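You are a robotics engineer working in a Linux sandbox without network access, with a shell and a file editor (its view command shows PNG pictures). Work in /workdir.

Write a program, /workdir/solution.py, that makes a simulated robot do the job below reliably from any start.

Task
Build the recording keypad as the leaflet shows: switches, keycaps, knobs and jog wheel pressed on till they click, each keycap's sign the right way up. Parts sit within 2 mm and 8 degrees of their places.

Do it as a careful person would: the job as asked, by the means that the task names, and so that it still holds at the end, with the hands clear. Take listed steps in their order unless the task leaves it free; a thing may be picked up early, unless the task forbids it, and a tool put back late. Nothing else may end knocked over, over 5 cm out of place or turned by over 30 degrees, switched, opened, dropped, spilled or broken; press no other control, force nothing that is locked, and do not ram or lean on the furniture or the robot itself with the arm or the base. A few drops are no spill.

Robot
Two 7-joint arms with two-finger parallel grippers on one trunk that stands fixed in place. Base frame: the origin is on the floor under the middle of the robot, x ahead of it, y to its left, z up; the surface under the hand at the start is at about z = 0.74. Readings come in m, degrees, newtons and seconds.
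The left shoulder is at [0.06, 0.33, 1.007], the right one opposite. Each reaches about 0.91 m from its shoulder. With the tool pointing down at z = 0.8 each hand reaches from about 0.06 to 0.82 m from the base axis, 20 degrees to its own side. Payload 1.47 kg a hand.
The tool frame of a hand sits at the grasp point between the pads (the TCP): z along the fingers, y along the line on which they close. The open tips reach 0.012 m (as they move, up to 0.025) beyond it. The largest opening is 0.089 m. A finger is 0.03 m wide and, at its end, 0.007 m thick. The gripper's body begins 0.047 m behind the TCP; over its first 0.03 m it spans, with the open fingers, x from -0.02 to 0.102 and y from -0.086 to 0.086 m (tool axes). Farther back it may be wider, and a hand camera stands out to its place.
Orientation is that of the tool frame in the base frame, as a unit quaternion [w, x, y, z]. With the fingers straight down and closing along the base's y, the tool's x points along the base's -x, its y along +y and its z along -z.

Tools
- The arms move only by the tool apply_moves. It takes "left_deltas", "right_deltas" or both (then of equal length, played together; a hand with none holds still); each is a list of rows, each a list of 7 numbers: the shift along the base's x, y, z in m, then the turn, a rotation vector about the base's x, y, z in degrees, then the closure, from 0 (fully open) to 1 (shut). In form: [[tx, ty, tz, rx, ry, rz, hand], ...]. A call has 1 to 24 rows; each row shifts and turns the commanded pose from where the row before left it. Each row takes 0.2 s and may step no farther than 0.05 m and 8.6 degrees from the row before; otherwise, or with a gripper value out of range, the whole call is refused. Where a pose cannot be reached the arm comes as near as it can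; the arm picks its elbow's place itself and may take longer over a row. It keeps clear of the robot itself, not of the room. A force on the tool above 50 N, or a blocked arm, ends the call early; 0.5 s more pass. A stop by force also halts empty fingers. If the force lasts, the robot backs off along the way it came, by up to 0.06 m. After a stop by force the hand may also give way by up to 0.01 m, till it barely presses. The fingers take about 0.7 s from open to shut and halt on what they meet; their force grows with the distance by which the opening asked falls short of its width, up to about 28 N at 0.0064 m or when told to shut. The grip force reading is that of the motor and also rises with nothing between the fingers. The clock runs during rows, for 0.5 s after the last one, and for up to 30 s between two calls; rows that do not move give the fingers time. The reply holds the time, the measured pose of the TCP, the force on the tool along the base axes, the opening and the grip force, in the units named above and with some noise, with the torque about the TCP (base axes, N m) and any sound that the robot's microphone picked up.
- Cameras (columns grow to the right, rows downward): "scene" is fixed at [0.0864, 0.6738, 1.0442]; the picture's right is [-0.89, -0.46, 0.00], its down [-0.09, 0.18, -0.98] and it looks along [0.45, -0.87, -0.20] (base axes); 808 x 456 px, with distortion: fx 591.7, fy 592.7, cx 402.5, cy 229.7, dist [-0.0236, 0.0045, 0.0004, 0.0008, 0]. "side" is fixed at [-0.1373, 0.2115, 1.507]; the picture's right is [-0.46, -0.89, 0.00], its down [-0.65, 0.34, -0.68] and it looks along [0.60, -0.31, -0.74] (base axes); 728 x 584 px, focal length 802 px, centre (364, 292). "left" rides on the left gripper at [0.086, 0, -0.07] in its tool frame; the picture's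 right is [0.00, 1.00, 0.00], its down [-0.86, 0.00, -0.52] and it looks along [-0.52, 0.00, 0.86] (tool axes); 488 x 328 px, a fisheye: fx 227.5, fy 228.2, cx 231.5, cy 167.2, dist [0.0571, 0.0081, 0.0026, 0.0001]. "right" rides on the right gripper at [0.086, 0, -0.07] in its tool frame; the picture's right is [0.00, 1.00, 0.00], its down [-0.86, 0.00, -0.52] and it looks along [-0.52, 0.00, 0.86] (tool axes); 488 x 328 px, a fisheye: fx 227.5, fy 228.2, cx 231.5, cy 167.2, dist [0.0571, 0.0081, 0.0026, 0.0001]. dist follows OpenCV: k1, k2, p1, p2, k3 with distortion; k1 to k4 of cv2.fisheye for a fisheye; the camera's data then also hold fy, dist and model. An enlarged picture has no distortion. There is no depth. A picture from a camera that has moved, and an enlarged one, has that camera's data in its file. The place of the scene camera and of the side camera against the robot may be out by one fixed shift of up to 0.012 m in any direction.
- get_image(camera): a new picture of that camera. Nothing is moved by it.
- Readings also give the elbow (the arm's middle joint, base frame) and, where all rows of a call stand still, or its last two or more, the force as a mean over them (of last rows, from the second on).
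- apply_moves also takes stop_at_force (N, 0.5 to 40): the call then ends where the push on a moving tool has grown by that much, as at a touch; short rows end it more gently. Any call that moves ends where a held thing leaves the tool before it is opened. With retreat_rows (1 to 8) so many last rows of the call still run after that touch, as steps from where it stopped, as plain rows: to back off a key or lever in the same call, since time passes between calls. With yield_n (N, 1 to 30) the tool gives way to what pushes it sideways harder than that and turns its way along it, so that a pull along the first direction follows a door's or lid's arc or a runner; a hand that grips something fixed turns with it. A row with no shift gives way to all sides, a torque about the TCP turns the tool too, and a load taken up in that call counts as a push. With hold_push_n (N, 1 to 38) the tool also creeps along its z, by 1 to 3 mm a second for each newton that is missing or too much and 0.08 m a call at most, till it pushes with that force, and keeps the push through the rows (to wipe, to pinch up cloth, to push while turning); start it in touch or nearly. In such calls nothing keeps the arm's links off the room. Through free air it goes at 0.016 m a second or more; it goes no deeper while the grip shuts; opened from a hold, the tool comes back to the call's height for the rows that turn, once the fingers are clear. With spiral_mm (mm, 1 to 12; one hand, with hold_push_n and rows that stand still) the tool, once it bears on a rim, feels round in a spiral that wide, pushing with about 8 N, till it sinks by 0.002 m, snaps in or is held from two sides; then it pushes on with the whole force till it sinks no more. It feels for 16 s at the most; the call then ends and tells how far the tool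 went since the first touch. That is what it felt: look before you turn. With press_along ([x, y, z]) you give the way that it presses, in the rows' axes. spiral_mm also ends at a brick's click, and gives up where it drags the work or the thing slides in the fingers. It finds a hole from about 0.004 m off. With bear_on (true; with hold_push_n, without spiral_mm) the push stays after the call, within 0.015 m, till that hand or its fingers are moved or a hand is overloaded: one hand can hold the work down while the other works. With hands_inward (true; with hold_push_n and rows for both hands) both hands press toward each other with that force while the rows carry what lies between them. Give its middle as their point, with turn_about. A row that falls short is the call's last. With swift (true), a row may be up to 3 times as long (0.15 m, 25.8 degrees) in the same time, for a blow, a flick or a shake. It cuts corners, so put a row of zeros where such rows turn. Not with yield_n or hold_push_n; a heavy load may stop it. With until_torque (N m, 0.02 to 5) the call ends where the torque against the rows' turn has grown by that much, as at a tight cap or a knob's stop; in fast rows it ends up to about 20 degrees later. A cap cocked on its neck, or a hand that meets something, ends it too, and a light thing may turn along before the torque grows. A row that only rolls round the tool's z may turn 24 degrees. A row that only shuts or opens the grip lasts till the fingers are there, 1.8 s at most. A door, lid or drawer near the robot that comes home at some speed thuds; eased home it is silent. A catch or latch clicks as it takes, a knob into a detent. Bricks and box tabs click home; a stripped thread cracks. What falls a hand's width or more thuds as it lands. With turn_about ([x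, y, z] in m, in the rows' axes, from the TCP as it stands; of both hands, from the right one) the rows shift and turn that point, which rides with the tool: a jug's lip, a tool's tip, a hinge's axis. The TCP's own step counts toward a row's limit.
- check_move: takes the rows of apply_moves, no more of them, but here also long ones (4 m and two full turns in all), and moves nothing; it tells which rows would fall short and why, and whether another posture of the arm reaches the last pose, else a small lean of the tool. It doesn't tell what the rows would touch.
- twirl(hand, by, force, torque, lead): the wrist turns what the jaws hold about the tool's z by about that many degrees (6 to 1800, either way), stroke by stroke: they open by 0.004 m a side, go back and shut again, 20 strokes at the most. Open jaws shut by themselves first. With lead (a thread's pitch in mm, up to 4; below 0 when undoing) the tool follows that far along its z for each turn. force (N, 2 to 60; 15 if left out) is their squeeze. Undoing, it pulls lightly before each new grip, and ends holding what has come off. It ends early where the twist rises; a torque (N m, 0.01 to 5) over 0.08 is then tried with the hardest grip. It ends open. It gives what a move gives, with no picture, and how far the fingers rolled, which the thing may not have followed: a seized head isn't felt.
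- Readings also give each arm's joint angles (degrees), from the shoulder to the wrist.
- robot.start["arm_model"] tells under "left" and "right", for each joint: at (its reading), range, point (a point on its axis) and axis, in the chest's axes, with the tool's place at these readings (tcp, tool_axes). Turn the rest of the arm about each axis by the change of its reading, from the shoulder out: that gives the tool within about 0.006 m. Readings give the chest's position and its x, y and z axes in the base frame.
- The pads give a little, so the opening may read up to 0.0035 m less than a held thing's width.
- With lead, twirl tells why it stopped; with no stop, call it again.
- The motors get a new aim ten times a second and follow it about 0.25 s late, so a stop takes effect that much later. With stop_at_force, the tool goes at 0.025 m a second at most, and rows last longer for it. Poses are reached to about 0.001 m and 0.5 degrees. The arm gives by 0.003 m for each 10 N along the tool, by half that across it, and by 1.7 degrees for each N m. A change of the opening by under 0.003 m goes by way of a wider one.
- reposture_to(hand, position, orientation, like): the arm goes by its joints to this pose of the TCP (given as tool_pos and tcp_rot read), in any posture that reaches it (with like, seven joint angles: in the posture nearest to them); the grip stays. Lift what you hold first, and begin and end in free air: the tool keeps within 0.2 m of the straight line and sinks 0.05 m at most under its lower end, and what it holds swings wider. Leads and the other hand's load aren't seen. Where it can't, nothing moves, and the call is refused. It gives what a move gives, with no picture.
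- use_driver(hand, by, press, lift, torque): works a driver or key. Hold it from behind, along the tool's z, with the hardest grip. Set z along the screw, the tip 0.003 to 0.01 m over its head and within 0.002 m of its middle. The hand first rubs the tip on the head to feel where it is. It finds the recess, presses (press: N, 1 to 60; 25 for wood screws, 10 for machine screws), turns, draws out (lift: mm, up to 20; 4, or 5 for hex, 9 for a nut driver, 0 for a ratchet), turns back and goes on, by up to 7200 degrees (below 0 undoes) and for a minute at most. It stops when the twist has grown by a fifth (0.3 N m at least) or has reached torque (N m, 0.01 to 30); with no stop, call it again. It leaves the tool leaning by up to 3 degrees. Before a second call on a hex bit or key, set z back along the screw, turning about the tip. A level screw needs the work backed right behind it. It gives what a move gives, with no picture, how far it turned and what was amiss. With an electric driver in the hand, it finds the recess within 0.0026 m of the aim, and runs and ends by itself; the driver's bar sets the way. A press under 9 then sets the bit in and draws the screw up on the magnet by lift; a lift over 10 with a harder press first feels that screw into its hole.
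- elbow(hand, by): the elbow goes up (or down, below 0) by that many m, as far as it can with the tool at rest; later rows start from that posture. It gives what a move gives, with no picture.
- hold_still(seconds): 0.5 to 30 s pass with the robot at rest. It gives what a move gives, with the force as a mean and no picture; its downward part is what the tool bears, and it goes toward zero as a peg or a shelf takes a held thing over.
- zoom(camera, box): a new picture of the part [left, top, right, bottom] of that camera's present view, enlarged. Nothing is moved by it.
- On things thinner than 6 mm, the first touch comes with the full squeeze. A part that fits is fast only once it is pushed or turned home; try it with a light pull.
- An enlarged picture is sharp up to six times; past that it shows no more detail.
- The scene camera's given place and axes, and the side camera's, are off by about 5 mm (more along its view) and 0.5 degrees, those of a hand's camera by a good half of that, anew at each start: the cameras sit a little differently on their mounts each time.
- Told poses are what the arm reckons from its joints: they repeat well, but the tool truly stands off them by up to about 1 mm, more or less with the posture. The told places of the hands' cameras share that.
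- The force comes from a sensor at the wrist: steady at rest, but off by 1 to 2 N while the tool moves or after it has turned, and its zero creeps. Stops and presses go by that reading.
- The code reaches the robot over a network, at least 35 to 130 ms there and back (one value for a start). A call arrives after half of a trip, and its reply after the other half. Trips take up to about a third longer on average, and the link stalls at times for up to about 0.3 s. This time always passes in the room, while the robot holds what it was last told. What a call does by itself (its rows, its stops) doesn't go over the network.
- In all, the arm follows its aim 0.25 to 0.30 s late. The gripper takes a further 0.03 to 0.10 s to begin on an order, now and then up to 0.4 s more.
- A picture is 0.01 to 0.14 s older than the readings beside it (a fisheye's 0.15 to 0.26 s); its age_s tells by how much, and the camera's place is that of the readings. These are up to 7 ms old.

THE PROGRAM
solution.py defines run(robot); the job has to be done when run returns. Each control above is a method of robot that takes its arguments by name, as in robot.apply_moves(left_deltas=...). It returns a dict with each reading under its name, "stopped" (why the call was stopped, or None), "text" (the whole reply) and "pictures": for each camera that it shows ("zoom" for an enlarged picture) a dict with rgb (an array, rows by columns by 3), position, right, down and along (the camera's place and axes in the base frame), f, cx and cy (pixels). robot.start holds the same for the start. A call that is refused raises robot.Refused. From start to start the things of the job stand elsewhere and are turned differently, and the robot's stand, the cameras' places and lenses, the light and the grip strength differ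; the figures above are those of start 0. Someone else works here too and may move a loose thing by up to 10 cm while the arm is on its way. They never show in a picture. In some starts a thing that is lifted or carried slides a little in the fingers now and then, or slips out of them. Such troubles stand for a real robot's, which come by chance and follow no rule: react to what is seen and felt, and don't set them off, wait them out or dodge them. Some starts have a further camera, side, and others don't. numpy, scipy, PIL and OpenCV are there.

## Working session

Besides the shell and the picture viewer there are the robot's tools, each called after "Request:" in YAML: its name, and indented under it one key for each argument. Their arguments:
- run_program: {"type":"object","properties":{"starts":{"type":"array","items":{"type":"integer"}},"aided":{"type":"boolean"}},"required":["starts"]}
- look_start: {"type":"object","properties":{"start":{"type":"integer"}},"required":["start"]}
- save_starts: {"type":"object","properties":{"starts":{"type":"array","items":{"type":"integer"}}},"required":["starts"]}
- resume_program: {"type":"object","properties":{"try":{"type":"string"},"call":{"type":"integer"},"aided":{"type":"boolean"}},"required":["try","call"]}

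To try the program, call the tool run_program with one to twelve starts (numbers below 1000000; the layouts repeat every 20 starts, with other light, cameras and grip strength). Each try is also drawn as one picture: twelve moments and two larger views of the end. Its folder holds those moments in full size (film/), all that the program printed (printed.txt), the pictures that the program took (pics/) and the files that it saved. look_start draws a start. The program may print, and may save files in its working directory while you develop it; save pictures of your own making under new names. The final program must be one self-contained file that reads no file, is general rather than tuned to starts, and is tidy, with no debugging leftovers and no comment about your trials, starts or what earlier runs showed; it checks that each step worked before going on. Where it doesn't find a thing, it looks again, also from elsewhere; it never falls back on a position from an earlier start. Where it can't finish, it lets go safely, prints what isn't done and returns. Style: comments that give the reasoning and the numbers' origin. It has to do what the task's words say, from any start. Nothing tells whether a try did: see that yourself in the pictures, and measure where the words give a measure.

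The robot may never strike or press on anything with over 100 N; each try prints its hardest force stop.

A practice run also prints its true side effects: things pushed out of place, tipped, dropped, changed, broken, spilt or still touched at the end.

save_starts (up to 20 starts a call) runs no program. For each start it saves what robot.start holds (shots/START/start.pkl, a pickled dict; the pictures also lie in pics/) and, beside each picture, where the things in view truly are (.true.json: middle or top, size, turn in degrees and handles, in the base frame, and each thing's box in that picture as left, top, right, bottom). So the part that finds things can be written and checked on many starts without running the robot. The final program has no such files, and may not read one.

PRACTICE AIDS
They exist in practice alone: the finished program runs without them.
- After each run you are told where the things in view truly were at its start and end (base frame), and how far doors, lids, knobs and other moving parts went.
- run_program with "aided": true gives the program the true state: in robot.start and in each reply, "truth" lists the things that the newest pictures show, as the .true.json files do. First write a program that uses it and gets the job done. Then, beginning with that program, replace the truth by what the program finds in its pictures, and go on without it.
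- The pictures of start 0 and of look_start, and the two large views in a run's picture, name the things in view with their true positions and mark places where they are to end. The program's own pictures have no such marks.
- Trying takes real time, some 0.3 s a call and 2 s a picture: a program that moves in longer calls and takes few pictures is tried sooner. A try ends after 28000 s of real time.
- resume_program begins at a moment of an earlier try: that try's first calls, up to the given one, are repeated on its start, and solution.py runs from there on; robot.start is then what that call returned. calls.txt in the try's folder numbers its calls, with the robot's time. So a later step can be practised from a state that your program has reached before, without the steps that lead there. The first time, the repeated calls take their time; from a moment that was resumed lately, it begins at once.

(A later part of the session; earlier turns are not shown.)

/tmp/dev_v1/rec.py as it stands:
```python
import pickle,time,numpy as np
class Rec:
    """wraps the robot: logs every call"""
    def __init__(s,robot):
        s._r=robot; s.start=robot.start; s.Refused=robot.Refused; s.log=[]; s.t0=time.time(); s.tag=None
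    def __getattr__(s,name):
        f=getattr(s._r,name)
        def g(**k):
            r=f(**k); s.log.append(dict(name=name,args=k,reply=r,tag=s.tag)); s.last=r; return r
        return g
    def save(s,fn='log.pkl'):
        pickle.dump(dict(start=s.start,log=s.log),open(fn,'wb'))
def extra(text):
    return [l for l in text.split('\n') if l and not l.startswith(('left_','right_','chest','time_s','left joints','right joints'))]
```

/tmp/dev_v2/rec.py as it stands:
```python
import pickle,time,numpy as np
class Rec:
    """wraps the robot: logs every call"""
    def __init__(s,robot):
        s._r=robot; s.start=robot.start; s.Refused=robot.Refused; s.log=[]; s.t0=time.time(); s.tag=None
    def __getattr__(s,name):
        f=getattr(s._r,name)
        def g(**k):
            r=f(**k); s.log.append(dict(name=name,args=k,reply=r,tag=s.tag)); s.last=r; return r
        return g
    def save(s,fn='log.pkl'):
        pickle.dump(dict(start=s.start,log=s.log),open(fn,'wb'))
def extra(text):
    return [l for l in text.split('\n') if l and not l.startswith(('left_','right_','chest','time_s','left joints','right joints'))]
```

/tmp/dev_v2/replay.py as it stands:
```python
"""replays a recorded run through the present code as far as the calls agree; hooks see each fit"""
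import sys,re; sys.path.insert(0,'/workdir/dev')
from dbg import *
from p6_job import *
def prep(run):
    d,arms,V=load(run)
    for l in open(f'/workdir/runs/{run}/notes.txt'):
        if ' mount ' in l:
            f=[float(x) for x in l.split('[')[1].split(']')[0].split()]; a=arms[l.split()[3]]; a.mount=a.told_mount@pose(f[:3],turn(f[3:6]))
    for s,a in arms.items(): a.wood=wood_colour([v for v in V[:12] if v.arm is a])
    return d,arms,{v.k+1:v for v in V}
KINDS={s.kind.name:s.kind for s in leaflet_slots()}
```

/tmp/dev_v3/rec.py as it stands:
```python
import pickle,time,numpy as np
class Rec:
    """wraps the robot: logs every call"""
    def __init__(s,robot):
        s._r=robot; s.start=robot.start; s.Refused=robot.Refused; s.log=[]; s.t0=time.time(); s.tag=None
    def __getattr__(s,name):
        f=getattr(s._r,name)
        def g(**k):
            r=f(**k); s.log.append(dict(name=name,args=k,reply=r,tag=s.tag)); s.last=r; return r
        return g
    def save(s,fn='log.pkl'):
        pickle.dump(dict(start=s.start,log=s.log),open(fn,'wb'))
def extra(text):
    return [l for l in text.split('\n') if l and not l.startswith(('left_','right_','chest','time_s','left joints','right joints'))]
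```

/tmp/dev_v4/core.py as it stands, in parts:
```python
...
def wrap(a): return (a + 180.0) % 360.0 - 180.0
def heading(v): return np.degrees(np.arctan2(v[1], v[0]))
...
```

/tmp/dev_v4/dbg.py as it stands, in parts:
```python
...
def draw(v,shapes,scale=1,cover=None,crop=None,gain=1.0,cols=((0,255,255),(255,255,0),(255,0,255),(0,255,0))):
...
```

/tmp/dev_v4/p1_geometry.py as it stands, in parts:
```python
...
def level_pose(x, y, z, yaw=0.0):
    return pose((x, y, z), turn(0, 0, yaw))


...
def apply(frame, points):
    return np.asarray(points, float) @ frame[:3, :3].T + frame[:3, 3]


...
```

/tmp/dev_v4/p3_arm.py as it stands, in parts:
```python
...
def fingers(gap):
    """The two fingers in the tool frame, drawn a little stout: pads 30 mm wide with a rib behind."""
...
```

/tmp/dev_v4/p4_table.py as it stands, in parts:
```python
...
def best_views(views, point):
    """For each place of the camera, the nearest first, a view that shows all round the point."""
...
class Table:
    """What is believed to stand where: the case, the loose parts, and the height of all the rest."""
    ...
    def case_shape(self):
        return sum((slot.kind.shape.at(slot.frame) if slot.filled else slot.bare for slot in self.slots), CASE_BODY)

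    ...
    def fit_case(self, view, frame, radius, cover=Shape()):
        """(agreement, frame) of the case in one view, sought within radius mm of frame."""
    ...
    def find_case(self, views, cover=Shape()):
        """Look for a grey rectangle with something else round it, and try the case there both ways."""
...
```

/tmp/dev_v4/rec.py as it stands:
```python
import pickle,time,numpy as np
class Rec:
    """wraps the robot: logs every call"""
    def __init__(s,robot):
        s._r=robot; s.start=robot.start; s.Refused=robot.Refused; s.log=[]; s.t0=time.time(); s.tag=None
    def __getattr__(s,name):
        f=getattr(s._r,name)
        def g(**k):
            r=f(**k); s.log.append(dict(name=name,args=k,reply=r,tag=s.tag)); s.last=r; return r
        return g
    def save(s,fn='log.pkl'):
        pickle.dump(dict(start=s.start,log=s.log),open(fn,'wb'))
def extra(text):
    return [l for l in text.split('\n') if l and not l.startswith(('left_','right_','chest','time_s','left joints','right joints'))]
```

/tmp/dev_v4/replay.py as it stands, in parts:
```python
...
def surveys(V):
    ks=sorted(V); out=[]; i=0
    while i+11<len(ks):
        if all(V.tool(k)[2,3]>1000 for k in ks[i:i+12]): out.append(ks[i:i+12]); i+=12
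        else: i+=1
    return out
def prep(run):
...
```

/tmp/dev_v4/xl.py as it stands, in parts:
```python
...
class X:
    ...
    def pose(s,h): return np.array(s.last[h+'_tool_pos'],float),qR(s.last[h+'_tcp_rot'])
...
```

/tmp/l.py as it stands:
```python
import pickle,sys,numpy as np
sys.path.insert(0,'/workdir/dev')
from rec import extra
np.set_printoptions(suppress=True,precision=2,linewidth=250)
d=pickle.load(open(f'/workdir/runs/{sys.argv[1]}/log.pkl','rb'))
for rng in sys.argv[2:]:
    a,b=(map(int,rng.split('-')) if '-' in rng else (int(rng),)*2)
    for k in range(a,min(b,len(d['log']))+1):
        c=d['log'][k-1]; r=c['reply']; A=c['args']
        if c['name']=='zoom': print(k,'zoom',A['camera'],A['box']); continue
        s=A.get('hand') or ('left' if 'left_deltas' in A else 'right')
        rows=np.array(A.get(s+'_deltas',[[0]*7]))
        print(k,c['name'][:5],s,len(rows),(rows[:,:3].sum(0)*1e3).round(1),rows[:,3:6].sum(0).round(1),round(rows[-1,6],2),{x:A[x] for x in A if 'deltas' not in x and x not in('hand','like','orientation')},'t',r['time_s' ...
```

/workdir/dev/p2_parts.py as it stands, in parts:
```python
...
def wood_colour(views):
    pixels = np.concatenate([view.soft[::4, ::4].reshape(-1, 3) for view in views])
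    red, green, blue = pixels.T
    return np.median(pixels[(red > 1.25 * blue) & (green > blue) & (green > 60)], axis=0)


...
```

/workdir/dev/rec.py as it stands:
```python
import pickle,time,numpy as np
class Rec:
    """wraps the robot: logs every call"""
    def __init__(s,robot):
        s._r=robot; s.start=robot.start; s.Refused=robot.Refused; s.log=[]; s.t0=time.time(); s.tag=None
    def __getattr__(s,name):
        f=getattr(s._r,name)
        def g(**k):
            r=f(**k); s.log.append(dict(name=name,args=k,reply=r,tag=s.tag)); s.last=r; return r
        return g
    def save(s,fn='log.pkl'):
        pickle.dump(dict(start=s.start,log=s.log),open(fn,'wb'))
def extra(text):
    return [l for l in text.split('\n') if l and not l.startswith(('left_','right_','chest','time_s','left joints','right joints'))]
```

View /workdir/view/v.png

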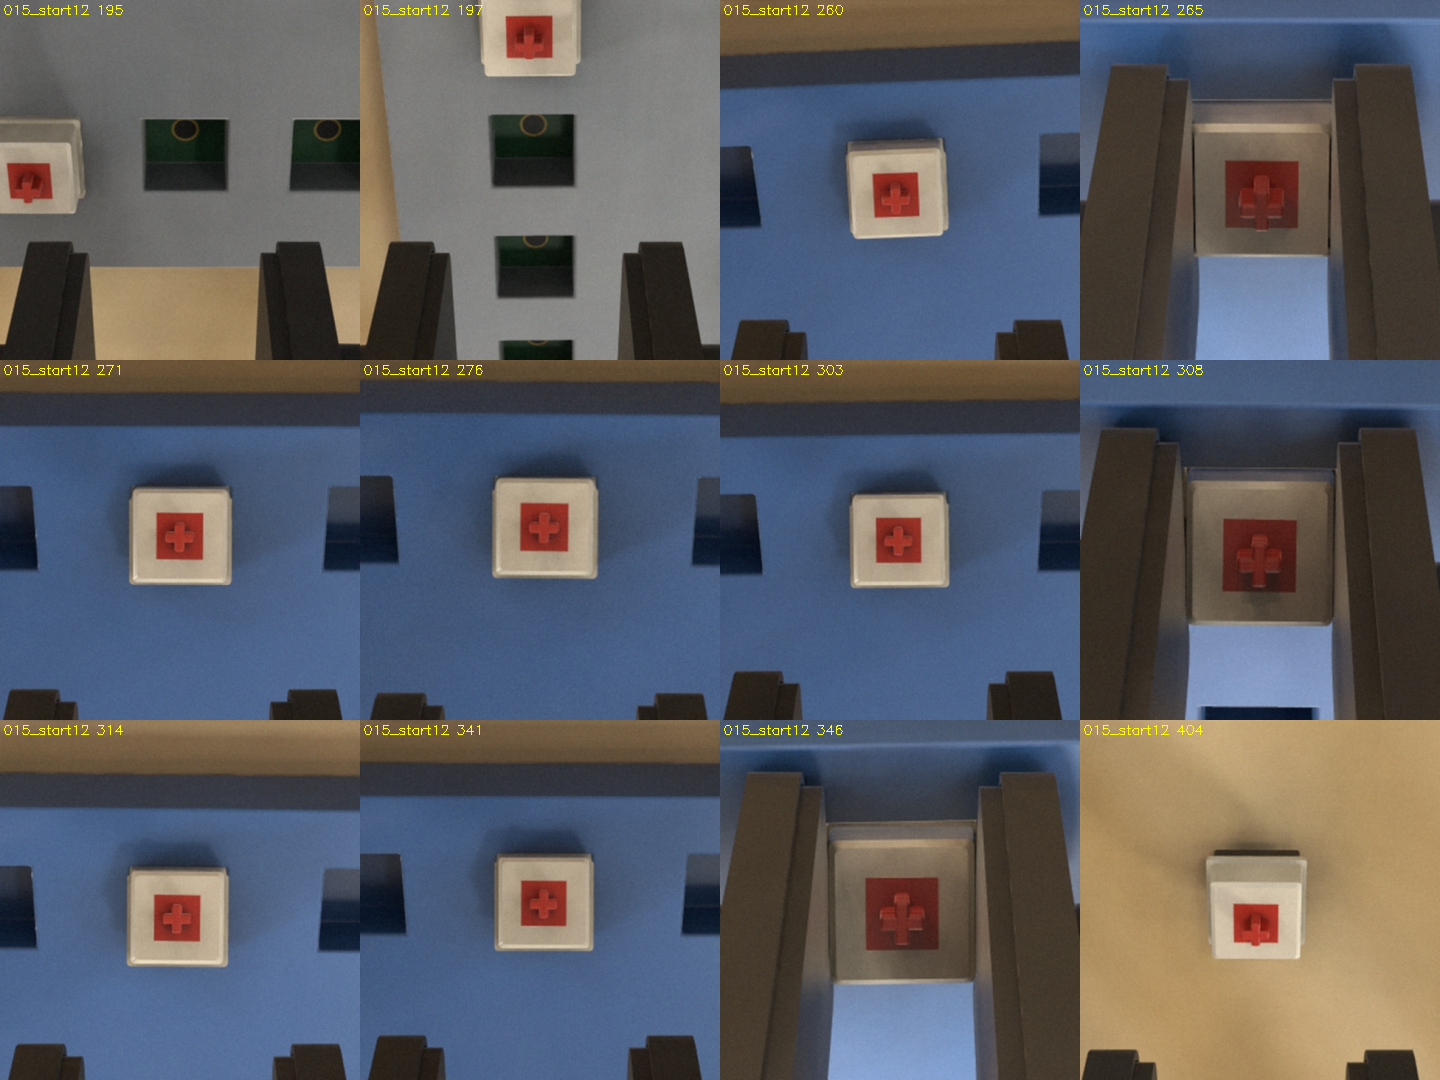

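```bash
cd /workdir; timeout 200 python3 /tmp/l.py 015_start12 134-141 166-171 261-268 344-356 | cut -c1-330; grep -h " grip " runs/01[35]_*/notes.txt | python3 -c "
import sys,re,numpy as np
A=[]
for l in sys.stdin:
    g=float(l.split()[3]); o=[float(x) for x in l.split('[')[1].split(']')[0].split()]; j=[float(x) for x in l.split('[')[2].split(']')[0].split()]; A.append([g,*o,*j])
A=np.array(A); np.set_printoptions(suppress=True,linewidth=200); print(len(A)); print(np.percentile(A[:,1:4],[0,2,10,50,90,98,100],axis=0)); print(A[np.argsort(-abs(A[:,3]))[:12]])"
```

```text
134 apply right 19 [ -5.7 196.4   8.6] [-0.3 -0.2 85.2] 0.76 {} t 217.9 pos [486.5 174.8 829.7] F [0.3, -0.2, 0.2] gap 20.8 J [ 23  55  44  71 -37  68 -23] []
135 zoom right [189, 130, 266, 207]
136 apply right 6 [  1.   -0.8 -16.2] [0. 0. 0.] 0.76 {} t 220.1 pos [487.3 174.3 813.5] F [0.0, -0.6, 0.3] gap 20.8 J [ 23  56  43  72 -38  67 -23] []
137 apply right 7 [  0.2  -0.3 -32.7] [ 0.   0.2 -0.9] 0.76 {'stop_at_force': 4} t 222.1 pos [487.2 174.3 780.9] F [-0.3, 0.4, -0.1] gap 20.8 J [ 24  58  41  72 -39  63 -22] []
138 apply right 1 [0. 0. 0.] [0. 0. 0.] 1.0 {} t 223.2 pos [488.5 174.4 783.6] F [0.5, -0.6, 3.6] gap 9.2 J [ 24  58  41  72 -39  63 -22] []
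139 apply right 1 [0.  0.  1.4] [0. 0. 0.] 1.0 {} t 224.0 pos [488.3 174.5 783.5] F [1.1, -0.1, 2.4] gap 9.2 J [ 24  58  41  72 -39  63 -22] []
140 apply right 1 [0. 0. 0.] [0. 0. 0.] 0.82 {} t 225.9 pos [488.2 175.2 786.1] F [-0.1, 0.2, -0.3] gap 16.0 J [ 24  58  41  72 -39  64 -22] []
141 apply right 3 [ 0.  0. 36.] [0. 0. 0.] 0.82 {} t 227.2 pos [486.7 174.5 818.1] F [0.1, 0.4, -0.6] gap 16.0 J [ 24  55  42  72 -37  67 -22] []
166 apply left 6 [ -0.2   2.9 -15.5] [0.2 0.  5.6] 0.76 {} t 314.7 pos [485.2 175.9 814.6] F [0.6, -0.6, -0.1] gap 20.8 J [-11  12  31 132 -10  38 -62] []
167 apply left 7 [  0.4  -0.5 -33.1] [0. 0. 0.] 0.76 {'stop_at_force': 4} t 316.8 pos [486.3 175.7 781. ] F [0.1, -0.2, 0.0] gap 20.8 J [-10  18  29 132 -15  34 -59] []
168 apply left 1 [0. 0. 0.] [0. 0. 0.] 1.0 {} t 317.8 pos [486.2 175.6 781.3] F [-0.2, -0.3, 0.4] gap 13.5 J [ -9  18  29 132 -15  34 -58] []
169 apply left 19 [ -18.9 -198.6   32.4] [  0.1  -0.1 -84.9] 1.0 {} t 319.3 pos [485.3 162.6 801.6] F [0.3, -0.9, -0.6] gap 0.0 J [-12  16  33 131 -14  37 -64] ['stopped in row 5 (left hand): the held thing left the tool; the commanded pose is now the measured one']
170 apply left 1 [0. 0. 0.] [0. 0. 0.] 0.92 {} t 320.6 pos [485.1 162.2 801.8] F [0.2, -0.3, -0.1] gap 8.0 J [-12  16  33 131 -14  37 -64] []
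171 apply left 3 [ 0.  0. 20.] [0. 0. 0.] 0.92 {} t 321.8 pos [485.  162.  821.7] F [0.2, -0.1, -0.1] gap 8.0 J [-13  13  35 130 -11  40 -66] []
261 apply left 6 [  0.6   1.1 -15.3] [ 0.2 -0.1  2.6] 0.7 {} t 585.3 pos [483.6 172.9 815.1] F [-0.2, 0.0, -0.2] gap 26.7 J [ -3  11  23 132  -8  38  25] []
262 apply left 8 [ -0.1   0.4 -35.6] [0. 0. 0.] 0.7 {'stop_at_force': 4} t 587.6 pos [483.6 173.9 779.3] F [0.0, 0.1, 0.1] gap 26.7 J [ -1  17  21 132 -12  32  28] []
263 apply left 1 [0. 0. 0.] [0. 0. 0.] 1.0 {} t 588.6 pos [484.  173.8 780.4] F [0.1, 0.1, 1.7] gap 14.0 J [ -1  16  21 132 -12  33  28] []
264 apply left 10 [-145.9   23.7   19.2] [0. 0. 0.] 1.0 {} t 591.3 pos [337.8 198.  798.8] F [0.2, -0.2, -1.3] gap 14.0 J [  2 -12  26 161  10  30  18] []
265 zoom left [198, 182, 258, 242]
266 apply left 2 [ 3.6 -0.6 -5.4] [0. 0. 0.] 1.0 {'stop_at_force': 4} t 592.9 pos [341.3 197.1 793.2] F [-0.4, 0.0, -1.7] gap 14.0 J [  1 -10  26 161   9  29  18] []
267 apply left 4 [  0.1   0.3 -10.8] [0. 0. 0.] 1.0 {'stop_at_force': 3} t 594.2 pos [341.6 196.9 790.9] F [-0.1, 0.3, -0.1] gap 14.0 J [  1 -10  26 161   9  28  18] ['stopped in row 4 (left hand): the force on the tool changed by as much as was asked; the commanded pose now li']
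268 apply left 1 [0. 0. 0.] [0. 0. 0.] 0.76 {} t 595.2 pos [341.7 196.9 789.9] F [0.2, 0.2, 0.0] gap 21.3 J [  1  -9  26 161   9  28  18] []
344 apply left 1 [0. 0. 0.] [0. 0. 0.] 1.0 {} t 825.6 pos [457.4 173.9 778.2] F [-0.3, 0.3, 0.2] gap 15.5 J [  0  13  20 138  -8  31  27] []
345 apply left 11 [140.1 -98.9  18.3] [0. 0. 0.] 1.0 {} t 828.5 pos [598.1  74.5 796.1] F [0.2, -0.5, -0.5] gap 15.5 J [ 11  37  18  96 -14  49  34] []
346 zoom left [197, 184, 259, 245]
347 apply left 3 [ -0.3   0.6 -10. ] [0. 0. 0.] 1.0 {'stop_at_force': 4} t 830.5 pos [597.8  74.5 791.8] F [0.1, 0.2, -0.9] gap 15.5 J [ 11  37  17  96 -14  48  34] ['stopped in row 3 (left hand): the force on the tool changed by as much as was asked; the commanded pose now li']
348 apply left 11 [-9.9 -5.   2.9] [  8.  -29.4  30.5] 1.0 {} t 833.4 pos [588.9  69.8 799.5] F [1.0, 1.0, 3.9] gap 15.5 J [ 42  30 -10 112 -44  32 100] []
349 apply left 14 [-268.5  -15.3   -4.8] [0. 0. 0.] 1.0 {} t 836.9 pos [318.8  54.9 790.7] F [0.1, -0.1, -0.3] gap 15.5 J [ 62   6  -2 146 -51  40 133] []
350 apply left 24 [16.8 14.7  4. ] [  -0.1   -0.1 -150.3] 1.0 {} t 844.0 pos [335.4  70.1 795.1] F [0.2, 0.0, -0.3] gap 15.5 J [-61  66  81 145 -55  44 -56] []
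351 zoom left [198, 185, 259, 245]
352 apply left 3 [  1.8   2.1 -11.2] [-6.3  3.4  0.4] 1.0 {'stop_at_force': 4} t 845.9 pos [337.9  71.9 783.5] F [0.0, 0.1, -0.2] gap 15.5 J [-63  72  76 144 -54  43 -62] []
353 apply left 4 [ -0.7   0.3 -10.6] [0. 0. 0.] 1.0 {'stop_at_force': 3} t 847.3 pos [337.2  72.2 773.1] F [0.1, 0.1, -0.2] gap 15.5 J [-62  72  75 144 -55  42 -62] []
354 apply left 7 [-0.  -0.  -6.2] [0. 0. 0.] 1.0 {'stop_at_force': 1.5} t 849.3 pos [337.2  72.5 769.2] F [-0.3, 0.1, 0.4] gap 15.5 J [-62  72  74 144 -56  41 -63] ['stopped in row 7 (left hand): the force on the tool changed by as much as was asked; the commanded pose now li']
355 apply left 1 [0. 0. 0.] [0. 0. 0.] 0.75 {} t 850.5 pos [337.3  72.4 769.3] F [-0.1, 0.0, 0.1] gap 22.7 J [-62  72  74 144 -56  41 -63] []
356 apply left 4 [ 0.   0.  56.7] [0. 0. 0.] 0.75 {} t 852.0 pos [336.3  72.8 826.2] F [0.0, 0.0, 0.0] gap 22.7 J [-66  71  85 146 -48  47 -62] []
606
[[-1.3  -1.3  -1.4 ]
 [-0.8  -0.8  -0.9 ]
 [-0.5  -0.6  -0.6 ]
 [-0.    0.    0.  ]
 [ 0.7   0.6   0.6 ]
 [ 1.    1.    0.89]
 [ 1.3   1.4   2.8 ]]
[[   9.2    1.     0.4    2.8   24.    58.    41.    72.   -39.    63.   -22. ]
 [  17.5    0.3    0.3   -1.4   -5.   -14.    48.   168.    28.    24.    91. ]
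 [  42.3    0.2   -0.3   -1.3 -108.   -60.   141.    71.    38.    62.     0. ]
 [  42.3   -0.3    0.     1.2   29.    56.    30.    72.   -29.    60.   -58. ]
 [  17.6    0.6   -0.    -1.2   35.    42.    26.    96.   -24.    48.    41. ]
 [  13.9   -0.1    1.    -1.2   24.    58.    42.    72.   -39.    63.   -22. ]
 [  43.5    0.2    0.1    1.1   14.    55.    13.    80.   -59.    86.   141. ]
 [  17.5   -0.1    0.5    1.1  -16.     9.    21.   145.    -8.    26.    76. ]
 [  14.     0.2    0.2   -1.1  -18.    40.    26.    99.   -23.    47.    20. ]
 [  17.6   -0.    -0.1   -1.1  -52.    49.    78.   138.   -66.    53.   -37. ]
 [  14.     0.6    0.3   -1.   -13.     7.    24.   146.    -7.    27.   -63. ]
 [  18.    -0.2    0.2   -1.   -13.    36.    29.   107.   -24.    43.   -30. ]]
```

View /workdir/runs/015_start12/film.png

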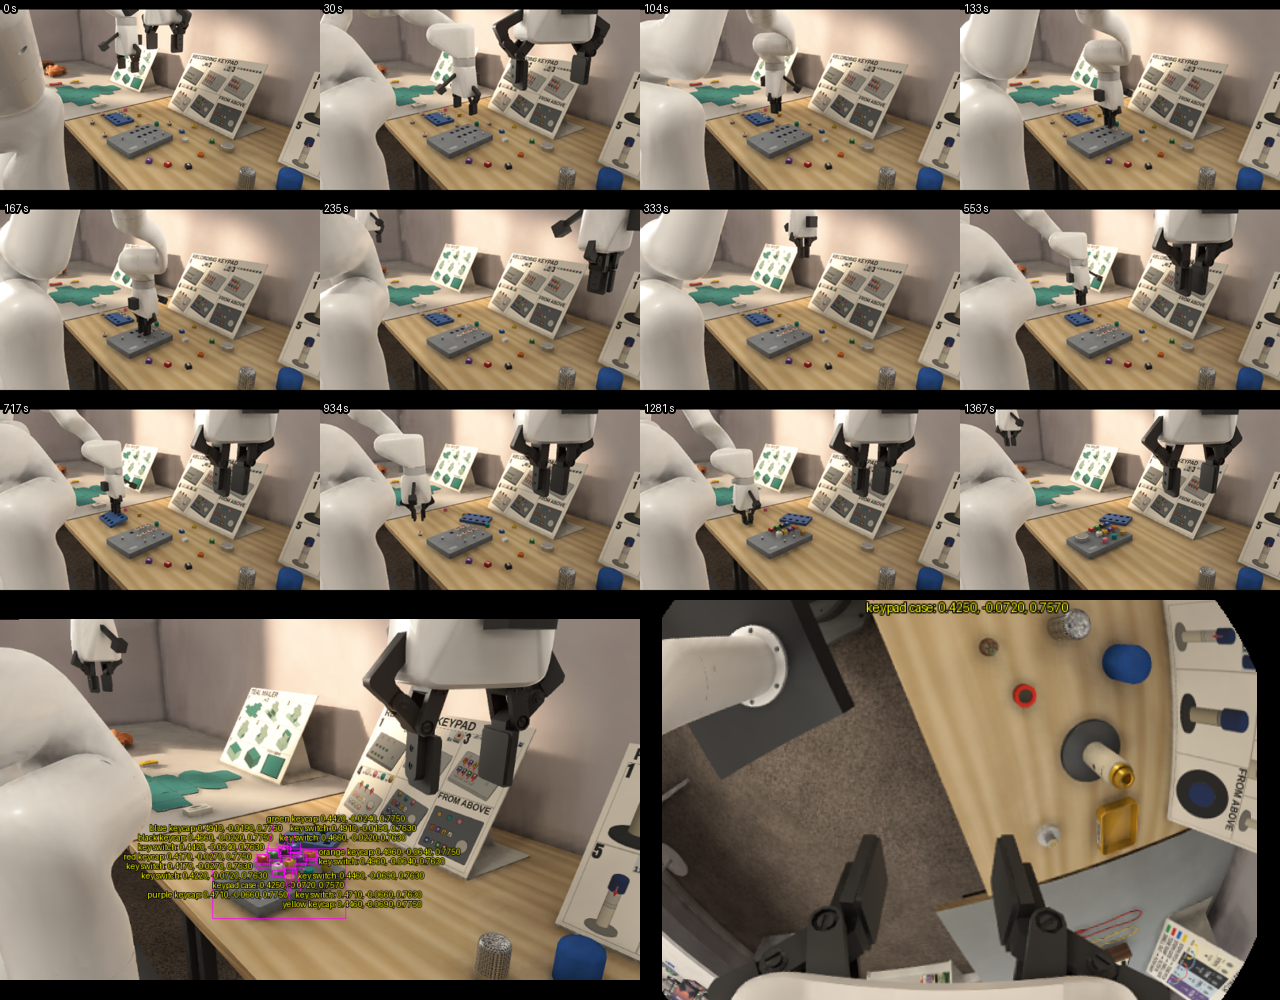

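```bash
cd /workdir; cat > /tmp/sc.py <<'E'
import sys,glob,re,numpy as np
np.set_printoptions(suppress=True,precision=2,linewidth=200)
for pat in sys.argv[1:]:
    S={}
    for f in glob.glob(f'/workdir/runs/{pat}_*/notes.txt'):
        prev=''
        for l in open(f):
            w=l.split()
            if w[2]=='case': S.setdefault('case after '+('hold' if prev=='hold' else 'case' if prev=='case' else 'press'),[]).append((float(w[3]),f.split('/')[-2],w[0]))
            if w[2]=='hold': S.setdefault('hold',[]).append((float(w[3]),f.split('/')[-2],w[0]))
            if w[2] in('home','inspect'):
                m=re.search(r'(switch|keycap|knob|wheel) ([\d.]+)',l); S.setdefault(w[2]+' '+m.group(1),[]).append((float(m.group(2)),f.split('/')[-2],w[0]))
            prev=w[2]
    print(pat)
    for k,v in sorted(S.items()): print(f'  {k:18}',len(v),np.percentile([x[0] for x in v],[2,10,50,90]),[f'{a} {b[9:]}:{c}' for a,b,c in sorted(v)[:4]])
E
python3 /tmp/sc.py 013 015
```

```text
013
  case after case    5 [0.62 0.64 0.68 0.7 ] ['0.62 12:273', '0.66 16:344', '0.68 12:209', '0.68 16:257']
  case after hold    241 [0.52 0.61 0.7  0.76] ['0.31 12:273', '0.38 10:319', '0.42 16:257', '0.43 16:344']
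  case after press   230 [0.56 0.61 0.69 0.74] ['0.53 12:233', '0.53 12:410', '0.54 12:396', '0.54 17:476']
  hold               274 [0.68 0.73 0.79 0.87] ['0.52 17:228', '0.58 12:467', '0.61 17:361', '0.62 14:261']
  home keycap        93 [0.56 0.65 0.72 0.8 ] ['0.51 9:211', '0.54 18:640', '0.56 6:208', '0.58 9:265']
  home knob          36 [0.65 0.68 0.74 0.81] ['0.63 12:410', '0.66 10:365', '0.66 12:396', '0.67 18:777']
  home switch        94 [0.58 0.62 0.7  0.75] ['0.49 11:111', '0.58 9:112', '0.58 9:60', '0.58 9:95']
  home wheel         7 [0.66 0.7  0.76 0.8 ] ['0.65 11:394', '0.74 17:476', '0.75 14:817', '0.76 15:419']
  inspect keycap     102 [0.74 0.8  0.84 0.89] ['0.31 16:271', '0.44 16:269', '0.74 10:175', '0.75 12:220']
  inspect knob       40 [0.   0.61 0.75 0.81] ['0.0 12:414', '0.0 12:416', '0.58 14:737', '0.61 12:441']
  inspect switch     193 [0.16 0.24 0.76 0.84] ['0.12 14:561', '0.13 14:1012', '0.14 14:505', '0.15 18:1226']
  inspect wheel      142 [0.11 0.32 0.74 0.81] ['0.05 13:473', '0.05 13:475', '0.1 15:378', '0.11 12:752']
015
  case after case    3 [0.62 0.62 0.63 0.65] ['0.62 12:450', '0.63 12:499', '0.65 16:269']
  case after hold    200 [0.52 0.61 0.68 0.76] ['0.33 12:499', '0.33 16:269', '0.37 12:450', '0.51 12:431']
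  case after press   200 [0.55 0.61 0.69 0.75] ['0.51 12:692', '0.52 12:439', '0.54 22:312', '0.54 36:317']
  hold               224 [0.67 0.72 0.78 0.86] ['0.63 36:375', '0.64 12:265', '0.65 14:291', '0.67 14:176']
  home keycap        80 [0.57 0.63 0.72 0.79] ['0.55 22:226', '0.56 36:240', '0.58 18:221', '0.59 12:439']
  home knob          30 [0.68 0.7  0.74 0.8 ] ['0.66 12:671', '0.69 12:656', '0.69 13:424', '0.7 11:399']
  home switch        80 [0.62 0.65 0.72 0.76] ['0.61 36:62', '0.62 12:239', '0.62 12:421', '0.63 12:257']
  home wheel         10 [0.64 0.66 0.78 0.81] ['0.63 18:426', '0.66 11:438', '0.73 12:692', '0.77 28:438']
  inspect keycap     88 [0.75 0.78 0.84 0.88] ['0.72 22:209', '0.74 36:338', '0.75 10:195', '0.75 12:425']
  inspect knob       34 [0.   0.58 0.75 0.81] ['0.0 13:364', '0.0 13:366', '0.55 12:598', '0.56 12:610']
  inspect switch     98 [0.48 0.73 0.8  0.85] ['0.4 12:195', '0.41 12:197', '0.48 12:276', '0.54 12:314']
  inspect wheel      13 [0.7  0.71 0.79 0.84] ['0.7 11:423', '0.71 22:430', '0.72 13:426', '0.75 36:514']
```

```bash
cd /workdir; grep -E "^(450|499|431|439) " runs/015_start12/notes.txt | cut -c1-120; cat > /tmp/c1.py <<'E'
import sys; sys.path.insert(0,'/workdir/dev')
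from replay import *
d,arms,V=prep('015_start12'); ims=[]
for k,nf,c in (431,8,(425.1,-73.5,762.7,-173.8)),(450,9,(424.5,-72.6,762.9,-173.8)),(692,20,(424.5,-72.6,762.4,-174)):
    T=Table()
    for s in T.slots[:nf]: s.filled=True
    v=V[k]; cover=fingers(v.gap).at(v.tool)
    for r in 0,10:
        sc,fr=T.fit_case(v,level_pose(*c),r,cover); print(k,r,round(sc,2),fr[:3,3],heading(fr[:3,0]))
    ims.append(draw(v,[T.case_shape().at(fr)],1.3,cover))
cv2.imwrite('/workdir/view/v.png',np.hstack(ims))
S=surveys(V); print([s[-1] for s in S])
for ks in S:
    views=[V[k] for k in ks]
    for a in arms.values(): a.wood=wood_colour([v for v in views if v.arm is a])
    T=Table()
    for s in T.slots[:{0:0,1:5,2:5,3:5}.get(S.index(ks),7)]: s.filled=True
    fr=level_pose(424.5,-72.3,762,-174.1)
    print(ks[-1],T.find_case(views),[ (v.k,round(T.fit_case(v,fr,12)[0],2)) for v in best_views(views,apply(fr,[-35,-10,0]))])
E
timeout 500 python3 /tmp/c1.py
```

```text
431 t972 case 0.51 [425.1 -73.5 762.7] -173.8
439 t980 case 0.52 [424.9 -73.4 762.9] -173.8
439 t980 home orange keycap 0.59 [-0.4 -0.  -0.1] -0.2
450 t1004 case 0.37 [424.5 -72.6 762.9] -173.8
450 t1004 case 0.62 [424.2 -71.6 762.6] -173.9
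499 t1080 case 0.33 [425.  -72.3 762.7] -173.7
499 t1080 case 0.63 [424.9 -73.5 762.4] -173.8
431 0 0.47 [424.98 -73.51 762.62] -173.85200959081595
431 10 0.47 [424.97 -73.51 762.61] -173.8534802603685
450 0 0.54 [424.16 -71.64 762.63] -173.9084119333795
450 10 0.54 [424.16 -71.64 762.63] -173.91032254103175
692 0 0.51 [424.73 -73.04 762.43] -173.65175858252587
692 10 0.52 [424.77 -73.05 762.4 ] -173.6472051008354
[24, 163, 193, 220, 301, 339, 379, 402]
24 True [(12, 0.69)]
163 True [(152, 0.47)]
193 True [(193, 0.52), (181, 0.47)]
220 True [(208, 0.48)]
301 True [(290, 0.45)]
339 True [(339, 0.49), (327, 0.45)]
379 False [(367, 0.45)]
402 True [(391, 0.46)]
```

View /workdir/view/v.png

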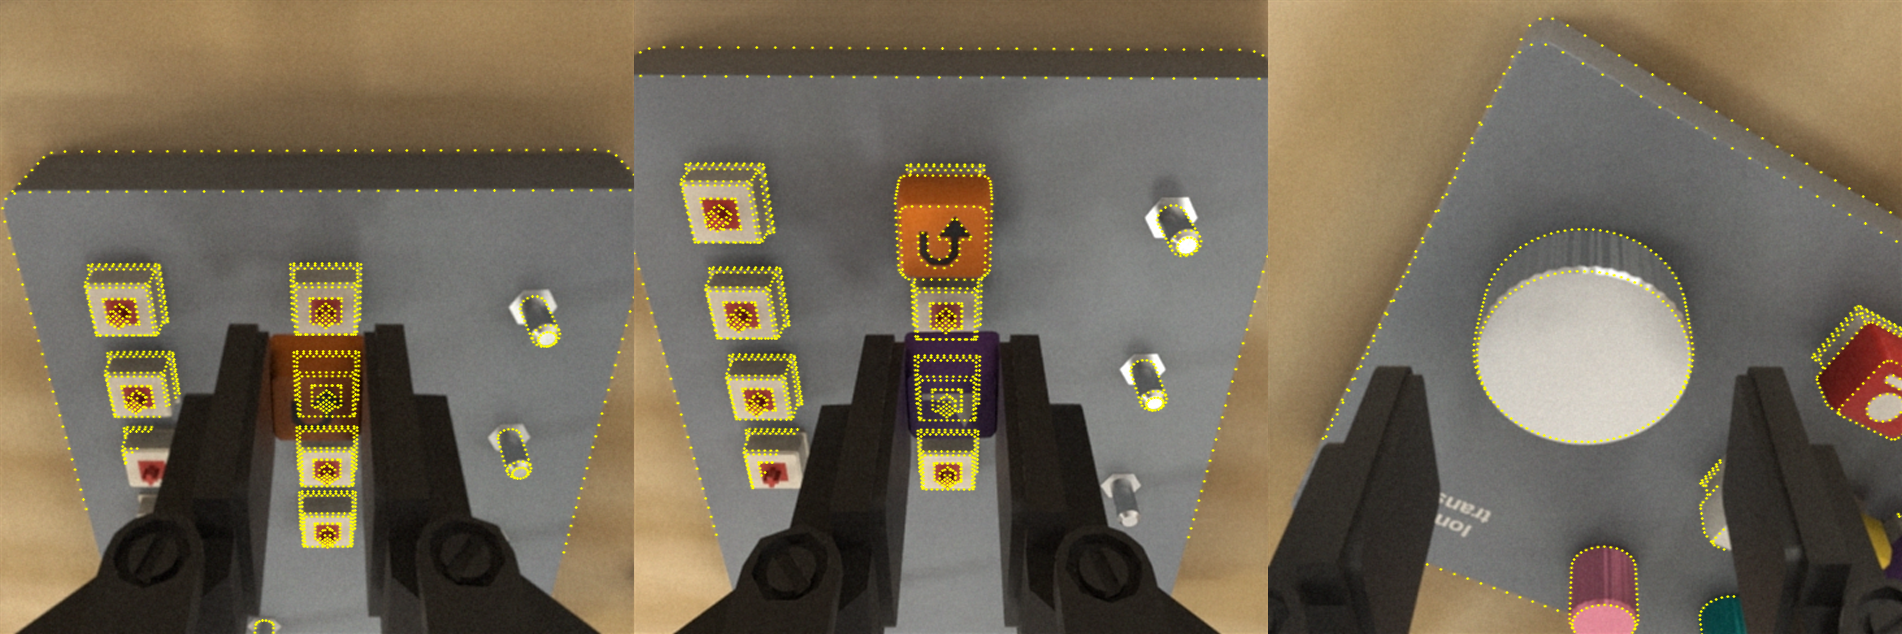

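```bash
cd /workdir; cat > /tmp/c2.py <<'E'
import sys,glob,re; sys.path.insert(0,'/workdir/dev')
from replay import *
for run in sys.argv[1:]:
    d,arms,V=prep(run); L=[l for l in open(f'/workdir/runs/{run}/notes.txt')]
    homes=[int(l.split()[0]) for l in L if ' home ' in l]
    def table(k):
        T=Table()
        for s in T.slots[:sum(h<=k for h in homes)]: s.filled=True
        return T
    out=[]
    for ks in surveys(V)[:4]:
        views=[V[k] for k in ks]
        for a in arms.values(): a.wood=wood_colour([v for v in views if v.arm is a])
        T=table(ks[0]); fits=[]; f0=T.fit_case
        def rec(*a,**k): r=f0(*a,**k); fits.append(r); return r
        T.fit_case=rec; T.find_case(views); b=max(fits,key=lambda f:f[0])
        false=[f[0] for f in fits if np.linalg.norm((f[1]-b[1])[:2,3])>4 or abs(wrap(heading(f[1][:3,0])-heading(b[1][:3,0])))>3]
        out.append(f'{sum(s.filled for s in T.slots)}:{b[0]:.2f}/{max(false):.2f}')
    near_=[]
    C=[l for i,l in enumerate(L) if l.split()[2]=='case' and L[i-1].split()[2]=='press'][::4]
    for l in C:
        k=int(l.split()[0]); c=[float(x) for x in l.split('[')[1].split(']')[0].split()]; yaw=float(l.split()[-1]); T=table(k); v=V[k]; cover=fingers(v.gap).at(v.tool); fr=level_pose(*c,yaw)
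        near_.append(f"{T.fit_case(v,fr,0,cover)[0]:.2f}/"+'/'.join(f'{T.fit_case(v,fr@pose(o),10,cover)[0]:.2f}' for o in ((25,0,0),(-25,0,0),(0,30,0))))
    print(run,'survey',*out,'| close',*near_,flush=True); del d,V
E
(timeout 570 python3 /tmp/c2.py 015_start12 015_start36 015_start13 013_start17 > /tmp/o1 &  timeout 570 python3 /tmp/c2.py 013_start10 013_start15 015_start22 012_start1 012_start20 > /tmp/o2; wait); cat /tmp/o1 /tmp/o2
```

```text
015_start12 survey 0:0.69/0.27 5:0.47/0.20 5:0.52/0.20 5:0.48/0.20 | close 0.65/0.35/0.32/0.22 0.63/0.44/0.40/0.13 0.52/0.33/0.33/0.19 0.56/0.29/0.32/0.14 0.62/0.46/0.43/0.28
015_start36 survey 0:0.74/0.26 19:0.70/0.17 | close 0.69/0.36/0.31/0.15 0.75/0.60/0.50/0.34 0.61/0.53/0.41/0.19 0.65/0.52/0.42/0.18 0.68/0.51/0.35/0.26
015_start13 survey 0:0.88/0.27 17:0.71/0.20 | close 0.73/0.37/0.33/0.24 0.70/0.50/0.44/0.19 0.63/0.39/0.38/0.21 0.64/0.33/0.28/0.16 0.67/0.28/0.32/0.16
013_start17 survey 0:0.72/0.33 3:0.61/0.25 | close 0.70/0.36/0.33/0.22 0.75/0.61/0.50/0.34 0.71/0.60/0.48/0.21 0.71/0.57/0.46/0.24 0.74/0.51/0.41/0.16
013_start10 survey 0:0.72/0.24 19:0.68/0.17 19:0.69/0.20 19:0.70/0.17 | close 0.79/0.41/0.34/0.21 0.74/0.60/0.49/0.32 0.71/0.59/0.47/0.21 0.62/0.31/0.33/0.14 0.71/0.40/0.41/0.19
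013_start15 survey 0:0.74/0.35 19:0.70/0.20 | close 0.75/0.39/0.34/0.24 0.71/0.52/0.45/0.26 0.66/0.40/0.39/0.22 0.69/0.35/0.37/0.15 0.70/0.29/0.34/0.17
015_start22 survey 0:0.72/0.27 | close 0.77/0.42/0.34/0.20 0.74/0.60/0.50/0.34 0.67/0.56/0.45/0.18 0.55/0.27/0.29/0.15 0.63/0.46/0.45/0.28
012_start1 survey 0:0.75/0.26 16:0.75/0.16 16:0.74/0.19 | close 0.66/0.36/0.32/0.21 0.72/0.51/0.45/0.30 0.52/0.31/0.32/0.13 0.51/0.27/0.28/0.12 0.64/0.46/0.46/0.29
012_start20 survey 0:0.74/0.29 2:0.57/0.23 | close 0.65/0.37/0.33/0.22 0.65/0.46/0.40/0.34 0.66/0.53/0.43/0.19 0.56/0.30/0.31/0.14 0.74/0.41/0.40/0.18
```

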